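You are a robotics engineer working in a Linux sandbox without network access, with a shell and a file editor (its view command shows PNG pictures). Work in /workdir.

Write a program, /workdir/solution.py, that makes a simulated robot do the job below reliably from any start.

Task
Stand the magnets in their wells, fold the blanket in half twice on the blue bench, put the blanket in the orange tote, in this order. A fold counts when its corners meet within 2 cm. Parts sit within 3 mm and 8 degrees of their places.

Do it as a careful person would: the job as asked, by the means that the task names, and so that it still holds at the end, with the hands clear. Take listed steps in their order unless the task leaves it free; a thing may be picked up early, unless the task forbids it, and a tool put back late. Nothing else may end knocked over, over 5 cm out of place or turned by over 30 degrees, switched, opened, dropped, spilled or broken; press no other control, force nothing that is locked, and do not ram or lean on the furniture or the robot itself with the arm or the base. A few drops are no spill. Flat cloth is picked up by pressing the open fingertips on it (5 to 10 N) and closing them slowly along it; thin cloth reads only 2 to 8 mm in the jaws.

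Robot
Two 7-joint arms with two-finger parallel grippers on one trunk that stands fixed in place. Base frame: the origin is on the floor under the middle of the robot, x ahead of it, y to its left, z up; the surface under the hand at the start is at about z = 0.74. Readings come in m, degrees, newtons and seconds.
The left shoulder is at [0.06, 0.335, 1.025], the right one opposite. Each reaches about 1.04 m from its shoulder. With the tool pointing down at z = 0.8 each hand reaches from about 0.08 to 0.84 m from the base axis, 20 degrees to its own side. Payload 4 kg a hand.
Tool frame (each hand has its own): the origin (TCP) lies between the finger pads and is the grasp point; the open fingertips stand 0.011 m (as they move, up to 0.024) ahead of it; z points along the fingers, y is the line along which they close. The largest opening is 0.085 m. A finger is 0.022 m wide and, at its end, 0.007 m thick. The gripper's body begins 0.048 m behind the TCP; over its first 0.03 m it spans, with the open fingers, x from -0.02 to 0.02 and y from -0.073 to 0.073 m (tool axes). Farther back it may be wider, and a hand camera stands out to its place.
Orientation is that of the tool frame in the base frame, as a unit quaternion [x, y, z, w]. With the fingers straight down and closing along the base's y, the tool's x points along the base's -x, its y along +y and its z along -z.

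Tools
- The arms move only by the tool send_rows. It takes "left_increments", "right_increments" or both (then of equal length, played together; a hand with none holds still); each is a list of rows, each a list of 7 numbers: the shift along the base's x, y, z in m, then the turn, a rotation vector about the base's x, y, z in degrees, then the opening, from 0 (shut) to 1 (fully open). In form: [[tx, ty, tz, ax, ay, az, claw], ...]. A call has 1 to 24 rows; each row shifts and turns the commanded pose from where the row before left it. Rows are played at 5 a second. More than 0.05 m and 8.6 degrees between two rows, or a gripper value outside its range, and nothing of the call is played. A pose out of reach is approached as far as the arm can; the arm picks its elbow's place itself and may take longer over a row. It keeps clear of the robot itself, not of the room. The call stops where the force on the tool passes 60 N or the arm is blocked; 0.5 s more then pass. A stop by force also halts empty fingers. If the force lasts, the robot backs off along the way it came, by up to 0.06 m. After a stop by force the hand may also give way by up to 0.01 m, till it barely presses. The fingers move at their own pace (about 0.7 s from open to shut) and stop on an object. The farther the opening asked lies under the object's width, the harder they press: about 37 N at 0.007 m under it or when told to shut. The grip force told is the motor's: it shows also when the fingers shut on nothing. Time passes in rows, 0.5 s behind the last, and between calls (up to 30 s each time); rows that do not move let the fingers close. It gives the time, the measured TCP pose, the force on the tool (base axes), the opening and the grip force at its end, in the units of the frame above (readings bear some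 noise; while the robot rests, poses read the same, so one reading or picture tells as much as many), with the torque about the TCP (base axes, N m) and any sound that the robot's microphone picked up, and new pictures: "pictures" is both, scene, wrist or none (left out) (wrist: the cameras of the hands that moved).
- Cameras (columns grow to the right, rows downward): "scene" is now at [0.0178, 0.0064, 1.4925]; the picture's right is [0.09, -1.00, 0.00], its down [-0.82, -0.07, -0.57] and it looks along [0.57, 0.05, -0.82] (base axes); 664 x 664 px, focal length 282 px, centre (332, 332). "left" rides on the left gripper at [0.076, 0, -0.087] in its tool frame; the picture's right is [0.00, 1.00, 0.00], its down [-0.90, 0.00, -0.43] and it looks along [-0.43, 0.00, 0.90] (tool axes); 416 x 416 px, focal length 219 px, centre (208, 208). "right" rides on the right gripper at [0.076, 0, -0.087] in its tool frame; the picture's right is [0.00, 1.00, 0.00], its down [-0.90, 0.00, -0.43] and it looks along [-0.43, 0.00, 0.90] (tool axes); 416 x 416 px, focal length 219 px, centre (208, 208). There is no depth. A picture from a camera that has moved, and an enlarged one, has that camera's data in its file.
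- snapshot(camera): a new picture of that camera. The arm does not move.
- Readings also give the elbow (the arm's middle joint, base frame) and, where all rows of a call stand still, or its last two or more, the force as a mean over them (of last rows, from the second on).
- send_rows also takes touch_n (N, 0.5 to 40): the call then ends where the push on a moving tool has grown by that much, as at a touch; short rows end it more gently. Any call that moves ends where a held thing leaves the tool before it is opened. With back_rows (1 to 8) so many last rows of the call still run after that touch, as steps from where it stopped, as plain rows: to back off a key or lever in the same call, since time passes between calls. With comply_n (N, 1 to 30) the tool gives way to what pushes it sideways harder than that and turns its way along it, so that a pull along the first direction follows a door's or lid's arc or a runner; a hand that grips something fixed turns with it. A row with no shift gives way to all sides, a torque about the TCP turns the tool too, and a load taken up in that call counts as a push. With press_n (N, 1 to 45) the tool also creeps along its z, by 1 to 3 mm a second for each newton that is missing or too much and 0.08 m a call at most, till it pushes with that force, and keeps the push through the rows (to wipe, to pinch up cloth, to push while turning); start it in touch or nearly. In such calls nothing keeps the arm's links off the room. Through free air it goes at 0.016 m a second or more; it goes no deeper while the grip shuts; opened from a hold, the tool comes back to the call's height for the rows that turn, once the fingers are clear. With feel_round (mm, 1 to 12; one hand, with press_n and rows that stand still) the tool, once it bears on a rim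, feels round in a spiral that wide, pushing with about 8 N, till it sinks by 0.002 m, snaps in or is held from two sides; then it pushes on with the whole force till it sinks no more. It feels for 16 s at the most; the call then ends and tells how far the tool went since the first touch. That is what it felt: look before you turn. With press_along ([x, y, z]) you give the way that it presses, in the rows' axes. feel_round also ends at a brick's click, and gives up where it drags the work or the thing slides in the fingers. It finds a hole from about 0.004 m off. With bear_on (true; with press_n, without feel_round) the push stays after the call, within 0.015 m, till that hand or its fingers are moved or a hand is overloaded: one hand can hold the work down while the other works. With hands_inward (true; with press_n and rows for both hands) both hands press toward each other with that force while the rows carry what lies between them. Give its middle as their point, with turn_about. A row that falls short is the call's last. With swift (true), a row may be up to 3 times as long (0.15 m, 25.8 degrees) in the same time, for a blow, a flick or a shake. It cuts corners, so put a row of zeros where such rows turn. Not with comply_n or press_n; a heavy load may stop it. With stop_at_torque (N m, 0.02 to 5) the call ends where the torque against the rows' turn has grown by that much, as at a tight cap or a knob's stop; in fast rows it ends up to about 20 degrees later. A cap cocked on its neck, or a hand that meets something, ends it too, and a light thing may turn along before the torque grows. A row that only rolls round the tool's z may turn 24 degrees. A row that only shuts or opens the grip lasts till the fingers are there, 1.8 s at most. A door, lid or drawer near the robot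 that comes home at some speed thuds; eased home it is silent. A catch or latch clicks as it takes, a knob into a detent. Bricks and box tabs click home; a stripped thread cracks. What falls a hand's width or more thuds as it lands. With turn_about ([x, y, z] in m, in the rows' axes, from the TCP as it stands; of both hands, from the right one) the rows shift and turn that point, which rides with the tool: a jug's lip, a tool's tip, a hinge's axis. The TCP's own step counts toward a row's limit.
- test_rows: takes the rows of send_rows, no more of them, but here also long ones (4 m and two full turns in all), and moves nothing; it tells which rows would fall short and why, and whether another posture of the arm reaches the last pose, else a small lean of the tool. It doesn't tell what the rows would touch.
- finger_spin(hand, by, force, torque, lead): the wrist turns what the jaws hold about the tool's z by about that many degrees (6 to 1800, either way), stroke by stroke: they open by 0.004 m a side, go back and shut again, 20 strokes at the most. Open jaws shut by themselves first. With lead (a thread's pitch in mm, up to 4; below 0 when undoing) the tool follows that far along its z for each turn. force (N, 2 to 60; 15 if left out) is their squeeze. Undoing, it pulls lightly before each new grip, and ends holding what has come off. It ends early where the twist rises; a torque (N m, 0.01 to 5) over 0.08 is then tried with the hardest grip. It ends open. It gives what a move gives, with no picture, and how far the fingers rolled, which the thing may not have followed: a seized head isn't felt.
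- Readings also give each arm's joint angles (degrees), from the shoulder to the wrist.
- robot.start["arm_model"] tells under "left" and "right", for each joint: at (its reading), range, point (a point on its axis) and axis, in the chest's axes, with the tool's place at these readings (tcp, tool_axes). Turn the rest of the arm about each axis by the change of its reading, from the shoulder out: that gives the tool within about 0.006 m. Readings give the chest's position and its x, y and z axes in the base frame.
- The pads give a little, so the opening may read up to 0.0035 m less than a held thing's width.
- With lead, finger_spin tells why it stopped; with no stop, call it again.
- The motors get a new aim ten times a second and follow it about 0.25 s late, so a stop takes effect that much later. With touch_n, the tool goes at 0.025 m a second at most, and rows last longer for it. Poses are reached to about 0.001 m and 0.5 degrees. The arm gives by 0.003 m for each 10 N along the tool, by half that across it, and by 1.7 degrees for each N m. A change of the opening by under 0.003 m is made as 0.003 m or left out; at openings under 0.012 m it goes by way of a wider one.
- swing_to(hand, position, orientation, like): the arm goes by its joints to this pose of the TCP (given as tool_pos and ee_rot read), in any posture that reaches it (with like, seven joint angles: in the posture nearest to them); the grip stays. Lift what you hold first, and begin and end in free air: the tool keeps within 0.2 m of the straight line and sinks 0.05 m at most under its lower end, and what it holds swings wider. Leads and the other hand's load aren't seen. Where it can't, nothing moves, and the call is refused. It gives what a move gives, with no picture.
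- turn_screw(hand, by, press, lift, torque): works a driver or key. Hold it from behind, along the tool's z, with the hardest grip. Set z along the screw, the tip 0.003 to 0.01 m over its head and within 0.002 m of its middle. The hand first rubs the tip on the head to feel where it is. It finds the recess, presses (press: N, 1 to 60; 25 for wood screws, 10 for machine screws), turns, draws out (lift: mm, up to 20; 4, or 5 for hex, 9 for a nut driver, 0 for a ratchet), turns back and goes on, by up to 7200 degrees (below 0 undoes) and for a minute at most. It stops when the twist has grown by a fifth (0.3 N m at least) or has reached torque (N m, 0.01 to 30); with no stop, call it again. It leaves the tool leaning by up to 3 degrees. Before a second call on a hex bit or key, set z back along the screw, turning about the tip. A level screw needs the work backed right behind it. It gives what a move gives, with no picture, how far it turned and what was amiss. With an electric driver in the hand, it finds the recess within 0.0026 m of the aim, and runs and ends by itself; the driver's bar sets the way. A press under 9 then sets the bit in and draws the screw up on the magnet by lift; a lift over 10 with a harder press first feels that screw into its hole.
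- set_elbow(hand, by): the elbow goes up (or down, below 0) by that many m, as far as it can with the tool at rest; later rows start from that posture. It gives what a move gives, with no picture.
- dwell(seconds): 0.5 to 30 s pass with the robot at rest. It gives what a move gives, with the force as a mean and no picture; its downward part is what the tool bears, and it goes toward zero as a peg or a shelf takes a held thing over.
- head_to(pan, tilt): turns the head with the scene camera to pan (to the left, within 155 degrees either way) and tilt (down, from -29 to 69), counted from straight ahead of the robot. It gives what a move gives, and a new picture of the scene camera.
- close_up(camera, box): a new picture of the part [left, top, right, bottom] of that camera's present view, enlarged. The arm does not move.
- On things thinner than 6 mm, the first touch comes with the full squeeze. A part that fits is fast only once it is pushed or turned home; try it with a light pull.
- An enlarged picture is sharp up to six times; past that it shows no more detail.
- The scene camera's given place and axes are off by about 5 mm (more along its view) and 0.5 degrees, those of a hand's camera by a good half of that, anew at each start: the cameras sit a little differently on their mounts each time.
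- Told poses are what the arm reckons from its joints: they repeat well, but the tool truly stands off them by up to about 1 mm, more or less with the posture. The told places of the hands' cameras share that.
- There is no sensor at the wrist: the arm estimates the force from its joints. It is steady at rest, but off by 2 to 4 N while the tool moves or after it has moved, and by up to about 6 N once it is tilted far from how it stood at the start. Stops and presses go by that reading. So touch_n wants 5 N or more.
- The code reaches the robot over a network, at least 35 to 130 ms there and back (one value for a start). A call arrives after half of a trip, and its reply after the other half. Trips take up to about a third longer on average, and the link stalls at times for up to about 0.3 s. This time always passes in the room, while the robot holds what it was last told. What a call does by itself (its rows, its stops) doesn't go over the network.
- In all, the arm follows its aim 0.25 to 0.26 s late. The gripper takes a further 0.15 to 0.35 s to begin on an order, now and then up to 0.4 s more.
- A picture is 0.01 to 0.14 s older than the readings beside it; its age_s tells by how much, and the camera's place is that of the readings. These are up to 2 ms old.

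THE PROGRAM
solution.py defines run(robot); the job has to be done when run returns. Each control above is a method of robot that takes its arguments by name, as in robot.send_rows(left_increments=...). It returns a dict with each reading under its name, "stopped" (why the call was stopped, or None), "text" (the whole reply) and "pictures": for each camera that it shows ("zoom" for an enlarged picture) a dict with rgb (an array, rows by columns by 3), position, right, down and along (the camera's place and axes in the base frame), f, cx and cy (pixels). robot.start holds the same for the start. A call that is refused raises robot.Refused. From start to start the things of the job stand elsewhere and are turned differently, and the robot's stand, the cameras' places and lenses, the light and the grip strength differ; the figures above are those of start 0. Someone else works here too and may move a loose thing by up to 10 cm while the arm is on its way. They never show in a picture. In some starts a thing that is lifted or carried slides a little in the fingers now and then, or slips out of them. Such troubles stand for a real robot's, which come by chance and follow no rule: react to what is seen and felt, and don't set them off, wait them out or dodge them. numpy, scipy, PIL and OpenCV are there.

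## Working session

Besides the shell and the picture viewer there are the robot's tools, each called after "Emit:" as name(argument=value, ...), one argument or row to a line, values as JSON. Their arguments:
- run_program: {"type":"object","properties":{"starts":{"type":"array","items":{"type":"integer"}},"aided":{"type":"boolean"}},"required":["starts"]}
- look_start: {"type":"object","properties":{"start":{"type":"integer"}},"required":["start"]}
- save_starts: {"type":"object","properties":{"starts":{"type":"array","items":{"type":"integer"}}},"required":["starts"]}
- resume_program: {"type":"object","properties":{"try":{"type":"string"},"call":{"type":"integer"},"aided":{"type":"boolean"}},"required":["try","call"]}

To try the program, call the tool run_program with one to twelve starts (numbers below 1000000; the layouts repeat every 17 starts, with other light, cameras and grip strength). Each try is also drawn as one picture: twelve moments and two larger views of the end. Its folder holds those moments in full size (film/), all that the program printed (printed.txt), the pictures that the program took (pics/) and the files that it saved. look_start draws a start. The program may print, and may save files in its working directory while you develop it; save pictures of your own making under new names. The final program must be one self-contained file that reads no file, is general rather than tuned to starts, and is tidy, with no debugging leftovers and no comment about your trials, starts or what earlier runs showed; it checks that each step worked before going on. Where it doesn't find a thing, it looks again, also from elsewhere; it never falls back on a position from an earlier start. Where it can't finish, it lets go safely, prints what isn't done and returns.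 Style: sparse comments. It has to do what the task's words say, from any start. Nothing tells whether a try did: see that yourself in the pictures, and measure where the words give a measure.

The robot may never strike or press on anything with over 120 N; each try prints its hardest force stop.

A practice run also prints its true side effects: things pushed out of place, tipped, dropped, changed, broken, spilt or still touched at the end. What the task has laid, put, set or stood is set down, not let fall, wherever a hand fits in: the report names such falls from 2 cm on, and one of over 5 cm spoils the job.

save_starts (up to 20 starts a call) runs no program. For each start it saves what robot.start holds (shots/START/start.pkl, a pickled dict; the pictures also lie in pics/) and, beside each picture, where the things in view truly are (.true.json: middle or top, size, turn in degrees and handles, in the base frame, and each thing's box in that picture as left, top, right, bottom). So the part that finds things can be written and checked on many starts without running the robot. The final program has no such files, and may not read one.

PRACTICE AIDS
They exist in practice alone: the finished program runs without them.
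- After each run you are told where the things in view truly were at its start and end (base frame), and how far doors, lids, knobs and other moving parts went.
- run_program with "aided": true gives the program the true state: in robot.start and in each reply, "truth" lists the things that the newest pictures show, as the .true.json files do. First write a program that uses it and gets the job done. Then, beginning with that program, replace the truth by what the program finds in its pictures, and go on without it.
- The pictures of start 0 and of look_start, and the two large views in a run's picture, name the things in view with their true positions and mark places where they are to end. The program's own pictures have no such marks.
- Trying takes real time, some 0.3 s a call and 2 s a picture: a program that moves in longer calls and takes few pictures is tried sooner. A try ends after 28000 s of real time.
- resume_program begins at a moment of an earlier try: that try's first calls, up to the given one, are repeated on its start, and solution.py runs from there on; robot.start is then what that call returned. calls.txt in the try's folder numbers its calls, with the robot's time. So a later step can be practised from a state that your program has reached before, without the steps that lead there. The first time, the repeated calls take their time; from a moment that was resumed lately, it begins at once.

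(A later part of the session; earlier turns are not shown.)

```bash
cd /workdir && ls dev && wc -l dev/core.py dev/room.py dev/magnets.py dev/cloth.py && cat build.sh && cat dev/core.py
```

```text
base0.py
base1.py
bench_truth.py
chk_plan.py
chk_plan2.py
cloth.py
cloth_old.py
cloth_v2.py
cloth_v3.py
cloth_v4.py
cloth_v5.py
cloth_v6.py
cloth_v7.py
cloth_v8.py
cloth_v9.py
core.py
core_v2.py
core_v3.py
dbg.py
e1.py
e2.py
e3.py
e4.py
e5.py
e6.py
hang.py
lg.sh
magnets.py
mont.py
odd.py
off.py
pics.py
resume.py
room.py
sum.sh
t1.py
t10.py
t11.py
t12.py
t13.py
t14.py
t15.py
t16.py
t17.py
t18.py
t19.py
t2.py
t20.py
t21.py
t22.py
t23.py
t24.py
t25.py
t26.py
t27.py
t28.py
t3.py
t4.py
t5.py
t6.py
t7.py
t8.py
t9.py
  478 dev/core.py
  141 dev/room.py
  234 dev/magnets.py
  579 dev/cloth.py
 1432 total
#!/bin/sh
cat dev/core.py dev/room.py dev/magnets.py dev/cloth.py dev/dbg.py dev/resume.py ${1:-dev/t1.py} > solution.py && python3 -m py_compile solution.py
"""Stand the magnets in their wells, fold the blanket twice, and lay it in the tote."""
import collections
import itertools
import math

import cv2
import numpy as np
from scipy import ndimage, optimize
from scipy.spatial.transform import Rotation

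HANDS = ('left', 'right')
SIDE = {'left': 1, 'right': -1}
OTHER = {'left': 'right', 'right': 'left'}
UP = np.array([0.0, 0.0, 1.0])

SHOULDER = {h: np.array([0.06, 0.335 * SIDE[h], 1.025]) for h in HANDS}
UPPER_ARM, FOREARM, WRIST_TO_TIP = 0.421, 0.314, 0.333
TIP = 0.024
STROKE = 0.085
TOP = 0.74
BENCH_TINT = np.array([0.75, 0.91, 1.0])


class Setback(Exception):
    """A step did not work out."""


# ---------------------------------------------------------------- geometry
# A pose is [x, y, z, heading, tilt, bank]: the place of the shut fingertips, the way the hand's
# camera faces, and how far the fingers point from straight down to that way and to its right.

def norm(v):
    return np.linalg.norm(v, axis=-1)


def unit(v):
    return v / norm(v)[..., None]


def way(degrees):
    a = np.radians(degrees)
    return np.stack([np.cos(a), np.sin(a), np.zeros_like(a)], -1)


def heading(v):
    return np.degrees(np.arctan2(v[..., 1], v[..., 0]))


def wrap(degrees):
    return (degrees + 180) % 360 - 180


def at(p, z):
    q = np.array(p, float)
    q[..., 2] = z
    return q


class Frame:
    """A place and a way on the bench top; several at once if they are arrays."""

    def __init__(self, origin, az):
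        self.origin, self.az = origin, np.asarray(az, float)
        self.ahead, self.left = way(az), way(az + 90)

    def __call__(self, ahead, left=0.0, up=0.0):
        return self.origin + ahead * self.ahead + left * self.left + up * UP

    def __getitem__(self, index):
        return Frame(self.origin[index], self.az[index])

    def shifted(self, ahead, up=0.0):
        return Frame(self(ahead, 0, up), self.az)

    def turned(self, by):
        return Frame(self.origin, self.az + by)

    def local(self, points):
        d = points[..., :3] - self.origin
        return d @ self.ahead, d @ self.left


def grid(centre, radius, cell):
    ticks = np.arange(-radius, radius, cell)
    return centre + np.stack([*np.meshgrid(ticks, ticks, indexing='ij'), np.zeros((len(ticks),) * 2)], -1)


def pose(p, az, tilt, bank=0):
    p = np.asarray(p, float)
    return np.stack(np.broadcast_arrays(p[..., 0], p[..., 1], p[..., 2], az, tilt, bank), -1)


def moved(q, by):
    return q + np.concatenate([by, np.zeros_like(by)], -1)


def axes(q):
    t, b = np.radians(q[..., 4:5]), np.radians(q[..., 5:6])
    f, down = way(q[..., 3]), way(q[..., 3] - 90) * np.sin(b) - UP * np.cos(b)
    x, z = f * np.cos(t) - down * np.sin(t), f * np.sin(t) + down * np.cos(t)
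    return x, np.cross(z, x), z


def rotation(q):
    return Rotation.from_matrix(np.stack(axes(q), -1))


def outward(hand, p):
    return heading(p[..., :3] - SHOULDER[hand])


def joints(hand, q):
    """Wrist and raised elbow for a pose."""
    wrist = q[..., :3] - WRIST_TO_TIP * axes(q)[2]
    span = norm(wrist - SHOULDER[hand])[..., None]
    along = (wrist - SHOULDER[hand]) / span
    foot = np.clip((UPPER_ARM ** 2 - FOREARM ** 2 + span ** 2) / (2 * span), 0, UPPER_ARM)
    lift = unit(UP - along[..., 2:] * along)
    return wrist, SHOULDER[hand] + foot * along + np.sqrt(UPPER_ARM ** 2 - foot ** 2) * lift


def posture(hand, q):
    """Rough joint angles for a pose, with the elbow up."""
    wrist, elbow = joints(hand, q)
    az = outward(hand, wrist)
    upper, fore, tool = (math.degrees(math.atan2(v @ way(az), v[2])) % 360
                         for v in (elbow - SHOULDER[hand], wrist - elbow, axes(q)[2]))
    roll = SIDE[hand] * (az - heading(axes(q)[1]) - 90)
    return [float(wrap(a)) for a in (-SIDE[hand] * az, upper, 0, fore - upper, 0, max(wrap(tool - fore), 10), roll)]


def strain(hand, q):
    """0 where the arm is at ease, 1 near the end of a joint's range."""
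    wrist, elbow = joints(hand, q)
    span = norm(wrist - SHOULDER[hand])
    bend = np.degrees(np.arccos(np.clip((unit(wrist - elbow) * axes(q)[2]).sum(-1), -1, 1)))
    turn = np.abs(wrap(q[..., 3] - outward(hand, wrist)))
    lead = ((elbow - SHOULDER[hand]) * way(outward(hand, wrist))).sum(-1)
    parts = [(span - 0.63) / 0.09, (span - 0.7) / 0.01, (0.36 - span) / 0.09, (0.3 - span) / 0.02,
             (bend - 85) / 40, (bend - 108) / 5, (turn - 100) / 50, (0.06 - lead) / 0.08]
    return sum(np.maximum(p, 0) ** 2 for p in parts)


def straightness(hand, q):
    """Grows as the wrist nears its straight posture, where it may flip over."""
    wrist, elbow = joints(hand, q)
    out = way(outward(hand, wrist))
    fore, tool = (np.degrees(np.arctan2((v * out).sum(-1), -v[..., 2])) for v in (wrist - elbow, axes(q)[2]))
    return (np.maximum(20 - (fore - tool), 0) / 50) ** 2


def choices(hand, p, az=None, tilt=25, tilts=(0, 40), swing=0, roll=0):
    """Poses at each point p round the wished heading and tilt, and their costs."""
    p = np.asarray(p, float)
    az = outward(hand, p) if az is None else np.broadcast_to(az, p.shape[:-1])
    grid = np.meshgrid(np.arange(-swing, swing + 1, 15), np.arange(tilts[0], tilts[1] + 1, 10 if roll else 5),
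                       np.arange(-roll, roll + 1, 15))
    turns, leans, rolls = (a.ravel() for a in grid)
    q = pose(p[..., None, :], az[..., None] + turns, leans, rolls)
    return q, strain(hand, q) + straightness(hand, q) + (turns / 150) ** 2 + ((leans - tilt) / 80) ** 2 + (rolls / 45) ** 2


def pick(poses, index):
    return np.take_along_axis(poses, index[..., None, None], -2)[..., 0, :]


def easiest(hand, p, *wishes, **freedom):
    """The least strained of the choices, and its cost."""
    q, cost = choices(hand, p, *wishes, **freedom)
    return pick(q, cost.argmin(-1)), cost.min(-1)


def resting(hand, focus):
    """A pose out of the way of work at a point."""
    p = SHOULDER[hand] + 0.5 * way(outward(hand, focus) + SIDE[hand] * 40)
    return pose(at(p, 1.06), outward(hand, p), 25)


def sightings(hand, point, distance=0.38):
    """Poses from which the hand's camera sees a point, and their costs."""
    turns, leans, rolls = (a.ravel() for a in np.meshgrid(np.arange(-45, 46, 15), np.arange(5, 56, 10), (-20, 0, 20)))
    q = pose(point, outward(hand, point) + turns, leans, rolls)
    x, _, z = axes(q)
    q = moved(q, (0.111 - 0.9 * distance) * z + (0.43 * distance - 0.116) * x)
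    return q, strain(hand, q) + straightness(hand, q) + (turns / 150) ** 2 + ((leans - 25) / 60) ** 2 + (rolls / 60) ** 2


HAND_BALLS = np.array([  # tool x, tool y, distance behind the tips, radius
    [0, 0, 0.02, 0.022], [0, 0.04, 0.075, 0.03], [0, -0.04, 0.075, 0.03], [0, 0, 0.13, 0.045],
    [0.076, 0, 0.125, 0.03], [0.06, 0, 0.175, 0.045], [0, 0, 0.2, 0.045], [0, 0, 0.27, 0.045], [0, 0, 0.333, 0.055]])
RADII = np.r_[HAND_BALLS[:, 3], np.full(7, 0.055)]


def balls(hand, q):
    x, y, z = (a[..., None, :] for a in axes(q))
    wrist, elbow = (a[..., None, :] for a in joints(hand, q))
    s = np.array([0.25, 0.5, 0.75, 1.0])[:, None]
    b = HAND_BALLS
    return np.concatenate([q[..., None, :3] + b[:, :1] * x + b[:, 1:2] * y - b[:, 2:3] * z,
                           wrist + s * (elbow - wrist), elbow + s[:3] * (SHOULDER[hand] - elbow)], -2)


def clearance(poses):
    """Free space between the two arms."""
    a, b = (balls(h, poses[h]) for h in HANDS)
    squares = (a * a).sum(-1)[..., :, None] + (b * b).sum(-1)[..., None, :] - 2 * a @ b.swapaxes(-1, -2)
    return (np.sqrt(abs(squares)) - (RADII[:, None] + RADII)).min((-1, -2))


# ---------------------------------------------------------------- pictures

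Patch = collections.namedtuple('Patch', 'middle radius roundness points')


def rings(mask):
    """The outlines of a mask's patches as (column, row), largest first."""
    found = cv2.findContours(mask.astype(np.uint8), cv2.RETR_EXTERNAL, cv2.CHAIN_APPROX_NONE)[0]
    return [ring[:, 0] for ring in sorted(found, key=cv2.contourArea, reverse=True)]


def filled(ring, like):
    return cv2.fillPoly(np.zeros(like.shape, np.uint8), [ring], 1) > 0


class View:
    def __init__(self, picture, gain=1.0, shift=(0, 0, 0)):
        self.rgb = np.asarray(picture['rgb'])
        self.axes = np.array([picture['right'], picture['down'], picture['along']], float)
        self.place = np.asarray(picture['position'], float) + shift @ self.axes
        self.f = picture['f']
        self.centre = np.array([picture['cx'], picture['cy']]) - 0.5
        soft = cv2.GaussianBlur(self.rgb.astype(np.float32), (0, 0), 0.8) * gain + 2
        self.r, self.g, self.b = np.moveaxis(soft, -1, 0)

    def pixel(self, points):
        d = (points - self.place) @ self.axes.T
        return self.centre + self.f * d[..., :2] / np.maximum(d[..., 2:], 1e-3)

    def shows(self, points, border=6):
        px = self.pixel(points)
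        return ((px > border) & (px < self.rgb.shape[0] - border)).all(-1)

    def ray(self, pixels):
        d = (np.asarray(pixels, float) - self.centre) / self.f
        return d @ self.axes[:2] + self.axes[2]

    def ground(self, pixels, z=TOP):
        ray = self.ray(pixels)
        return self.place + ray * (z - self.place[2]) / np.minimum(ray[..., 2:], -0.05)

    def sample(self, image, points, outside=0.0):
        px = self.pixel(points)
        return ndimage.map_coordinates(image.astype(np.float32), [px[..., 1], px[..., 0]], order=1, cval=outside)

    def yellow(self):
        return (self.b < 0.8 * self.g) & (self.g > 0.68 * self.r) & (self.g < 0.99 * self.r) & (self.r > 35)

    def orange(self):
        return (self.g < 0.68 * self.r) & (self.b < 0.9 * self.g) & (self.r > 60)

    def pale_blue(self):
        tinted = (self.r < 0.84 * self.b) & (self.g > 0.83 * self.b) & (self.g < 0.99 * self.b) & (self.g > 65)
        return tinted & (self.g > 0.68 * np.median(self.g[tinted])) if tinted.any() else tinted

    def deep_blue(self):
        return (self.r < 0.6 * self.b) & (self.g < 0.78 * self.b) & (self.b > 45)

    def patches(self, mask, z):
        """The patches of a mask, laid onto a level."""
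        labels, _ = ndimage.label(mask)
        for pixels in ndimage.value_indices(labels, ignore_value=0).values():
            points = self.ground(np.stack(pixels[::-1], -1), z)
            areas = ((points - self.place) @ self.axes[2]) ** 3 / (self.f ** 2 * (self.place[2] - z))
            middle = np.average(points, 0, areas)
            radius = math.sqrt(abs(areas.sum()) / math.pi)
            yield Patch(middle, radius, radius / max(norm(points - middle).max(), radius), points)

    def white_balance(self):
        """Gains that give the bench, the bluest wide surface, its true tint."""
        lit = np.stack([self.r, self.g, self.b], -1)[(self.g > 60) & (self.b < 250)]
        tint = lit[:, 0] / lit[:, 2]
        gain = BENCH_TINT / np.median(lit[tint < 1.08 * np.percentile(tint, 4)], 0)
        return gain / gain[1]

    def mount_error(self, tcp, turn, gap):
        """How far the camera sits off its told place, from the open fingers' outline; None if that is not clear."""
        pads = tcp + turn.apply([[x, s * gap / 2, z] for s in (-1, 1)
                                 for x, z in ((0.011, 0.011), (-0.011, 0.011), (-0.011, -0.02))])
        px = self.pixel(pads).reshape(2, 3, 2)
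        rows = np.arange(int(px[0, 0, 1]) + 14, int(px[0, 1, 1]) + 26)
        edges = []
        for (column, _), s in zip(px[:, 1], (-1, 1)):
            columns = int(column) + s * np.arange(-14, 28)
            strip = self.rgb[rows[:, None], columns].sum(-1).astype(float)
            level = (strip[:, :4].mean(1) + np.percentile(strip, 15, axis=1)) / 2
            first = np.maximum((strip < level[:, None]).argmax(1), 1)
            light, dark = (strip[np.arange(len(rows)), first + k] for k in (-1, 0))
            edges.append(columns[first] - s * (level - dark) / np.maximum(light - dark, 1))

        def misfit(shift):
            outline = self.pixel(pads - shift @ self.axes).reshape(2, 3, 2)
            return np.concatenate([np.interp(rows, p[:, 1], p[:, 0]) - e for p, e in zip(outline, edges)])

        fit = optimize.least_squares(misfit, np.zeros(3), x_scale=0.001, loss='cauchy', f_scale=0.5)
        return fit.x if np.percentile(abs(fit.fun), 90) < 0.8 else None


# ---------------------------------------------------------------- motion

class Arms:
    def __init__(self, robot):
        self.robot = robot
        self.now = robot.start
        self.claw = {h: 1.0 for h in HANDS}
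        self.gain, self.shift = {}, {}
        scene = View(robot.start['pictures']['scene'])
        self.focus = scene.ground(scene.centre)

    def call(self, name, **arguments):
        try:
            reply = getattr(self.robot, name)(**arguments)
        except self.robot.Refused as refusal:
            raise Setback(f'{name} was refused: {refusal}') from refusal
        if 'left_tool_pos' in reply:
            self.now = reply
        return reply

    def look(self, camera, reply=None):
        """A camera's view, from a reply if it holds one; the camera is calibrated as soon as a view allows it."""
        if not reply or camera not in reply['pictures']:
            reply = self.call('snapshot', camera=camera)
        picture = reply['pictures'][camera]
        if camera not in self.gain:
            self.gain[camera] = View(picture).white_balance()
        if camera in HANDS and camera not in self.shift and reply is self.now and self.gap(camera) > STROKE - 0.0005:
            shift = View(picture).mount_error(self.now[camera + '_tool_pos'], self.turned(camera), self.gap(camera))
            print('shift', camera, shift, self.gain[camera])
            if shift is not None:
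                self.shift[camera] = shift
        return View(picture, self.gain[camera], self.shift.get(camera, (0, 0, 0)))

    def gap(self, hand):
        return self.now[hand + '_finger_gap']

    def holds(self, hand):
        return self.claw[hand] == 0 and self.gap(hand) > 0.001

    def turned(self, hand):
        return Rotation.from_quat(self.now[hand + '_ee_rot'])

    def tip(self, hand):
        return np.array(self.now[hand + '_tool_pos']) + self.turned(hand).apply([0, 0, TIP])

    def pose(self, hand):
        x, y, z = self.turned(hand).as_matrix().T
        az = heading(y) + 90
        tilt = math.degrees(math.atan2(z @ way(az), x @ way(az)))
        return pose(self.tip(hand), wrap(az), tilt, math.degrees(math.asin(y[2])))

    def play(self, rows, pictures='none', **options):
        count = len(next(iter(rows.values())))
        for i in range(0, count, 24):
            part = {h + '_increments': np.asarray(r[i:i + 24], float).tolist() for h, r in rows.items()}
            reply = self.call('send_rows', pictures=pictures if i + 24 >= count else 'none', **part, **options)
            if reply['stopped']:
                break
        return reply

    def route(self, ways, step=0.045, ease=False):
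        """Poses of both hands, row by row, along the given waypoints."""
        knots = {}
        for h, points in ways.items():
            k = np.array([self.pose(h), *points])
            out = outward(h, k)
            k[:, 3] = out + wrap(k[:, 3] - out)
            knots[h] = k
        legs = [np.diff(k, axis=0) for k in knots.values()]
        length = np.max([np.maximum(norm(d[:, :3]) / step, norm(d[:, 3:]) / 7.5) for d in legs], 0)
        marks = np.r_[0, np.cumsum(length + 1e-6)]
        pace = np.ones(math.ceil(marks[-1]))
        if ease and len(pace) > 1:
            pace = np.r_[0.25, 0.6, pace[1:], 0.6, 0.25]
        times = np.r_[0, np.cumsum(pace)] / pace.sum() * marks[-1]
        return {h: np.stack([np.interp(times, marks, k[:, i]) for i in range(6)], 1) for h, k in knots.items()}

    def room(self, track):
        """Free space between the arms at each row of a route."""
        return clearance({h: track.get(h, self.pose(h)) for h in HANDS})

    def glide(self, ways, step=0.045, rest=0, ease=True, pictures='none', **options):
        """Moves the hands together through their waypoints, and checks that they got there."""
        track = self.route(ways, step, ease)
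        room = self.room(track)
        if room[1:].min() < min(0.0, room[0] - 0.003):
            raise Setback('the arms would meet')
        rows = {}
        for h, q in track.items():
            turn = Rotation.concatenate([self.turned(h), rotation(q[1:])])
            place = q[:, :3] - turn.apply([0, 0, TIP])
            steps = np.c_[np.diff(place, axis=0), (turn[1:] * turn[:-1].inv()).as_rotvec(degrees=True)]
            steps[:, 3:] /= np.maximum(norm(steps[:, 3:]) / 8.5, 1)[:, None]
            steps = np.r_[steps, np.zeros((rest, 6))]
            rows[h] = np.c_[steps, np.full(len(steps), self.claw[h])]
        reply = self.play(rows, pictures, **options)
        if not options and any(norm(self.tip(h) - q[-1, :3]) > 0.02 for h, q in track.items()):
            raise Setback('a hand did not get to its place')
        return reply

    def go(self, hand, *points, **options):
        return self.glide({hand: points}, **options)

    def view_from(self, hand, *points, rest=0):
        return self.look(hand, self.go(hand, *points, rest=rest, pictures='wrist'))

    def swing(self, hand, q):
        """Goes by the joints, to a posture with the elbow up and the wrist mid-range."""
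        turn = rotation(q)
        self.call('swing_to', hand=hand, position=(q[:3] - turn.apply([0, 0, TIP])).tolist(),
                  orientation=turn.as_quat().tolist(), like=posture(hand, q))
        if norm(self.tip(hand) - q[:3]) > 0.02:
            raise Setback('a hand did not get to its place')

    def at_ease(self, hand):
        angles = self.now[hand + '_joint angles']
        sag = norm(self.now[hand + '_elbow'] - joints(hand, self.pose(hand))[1])
        return sag < 0.12 and angles[5] > 0 and max(abs(angles[2]), abs(angles[4])) < 80

    def grip(self, hands, opening):
        for h in hands:
            self.claw[h] = min(opening / STROKE, 1.0)
        self.play({h: [[0] * 6 + [self.claw[h]]] for h in hands})

    def rest_pose(self, hand):
        return resting(hand, self.focus)

    def rise(self, *hands, z=0.88):
        low = {h: [moved(self.pose(h), (z - self.tip(h)[2]) * UP)] for h in hands if self.tip(h)[2] < z - 0.01}
        if low:
            self.glide(low)

    def withdraw(self, hand):
        """One hand opens and goes to its rest."""
        if self.claw[hand] < 1:
            self.grip([hand], STROKE)
        self.rise(hand, z=0.92)
        if not self.at_ease(hand):
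            self.swing(hand, self.rest_pose(hand))
        elif norm(self.tip(hand) - self.rest_pose(hand)[:3]) > 0.01:
            self.go(hand, self.rest_pose(hand))

    def reach(self, goals, pictures='none'):
        """Takes the open hands to their poses or else their rests; by way of these if they are in each other's way."""
        for h in HANDS:
            self.claw[h] = 1.0
        goals = {h: goals.get(h, self.rest_pose(h)) for h in HANDS}
        cramped = [h for h in HANDS if not self.at_ease(h)]
        direct = self.room(self.route({h: [goals[h]] for h in HANDS}))
        if cramped or direct.min() < min(0.04, direct[0] - 0.005, direct[-1] - 0.005):
            self.rise(*HANDS)
            for h in sorted(HANDS, key=lambda h: -self.room(self.route({h: [self.rest_pose(h)]})).min()):
                (self.swing if h in cramped else self.go)(h, self.rest_pose(h))
        moving = [h for h in HANDS if norm(self.tip(h) - goals[h][:3]) > 0.005 or self.gap(h) < STROKE - 0.003
                  or (self.turned(h).inv() * rotation(goals[h])).magnitude() > 0.03]
        return self.glide({h: [goals[h]] for h in moving or HANDS}, pictures=pictures)

    def view_at(self, hand, q):
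        return self.look(hand, self.reach({hand: q}, 'wrist'))


def eye(hand, centre, height):
    """A pose from which the hand's camera looks down on a point."""
    return easiest(hand, at(centre, TOP + height) - 0.03 * way(outward(hand, centre)), tilts=(0, 70))[0]


def nearer(point):
    """The hand that gets to a point more easily."""
    return min(HANDS, key=lambda h: easiest(h, point, tilts=(0, 40 + 100 * (point[2] - TOP)))[1]
               + 0.2 * norm(point - SHOULDER[h]))
```

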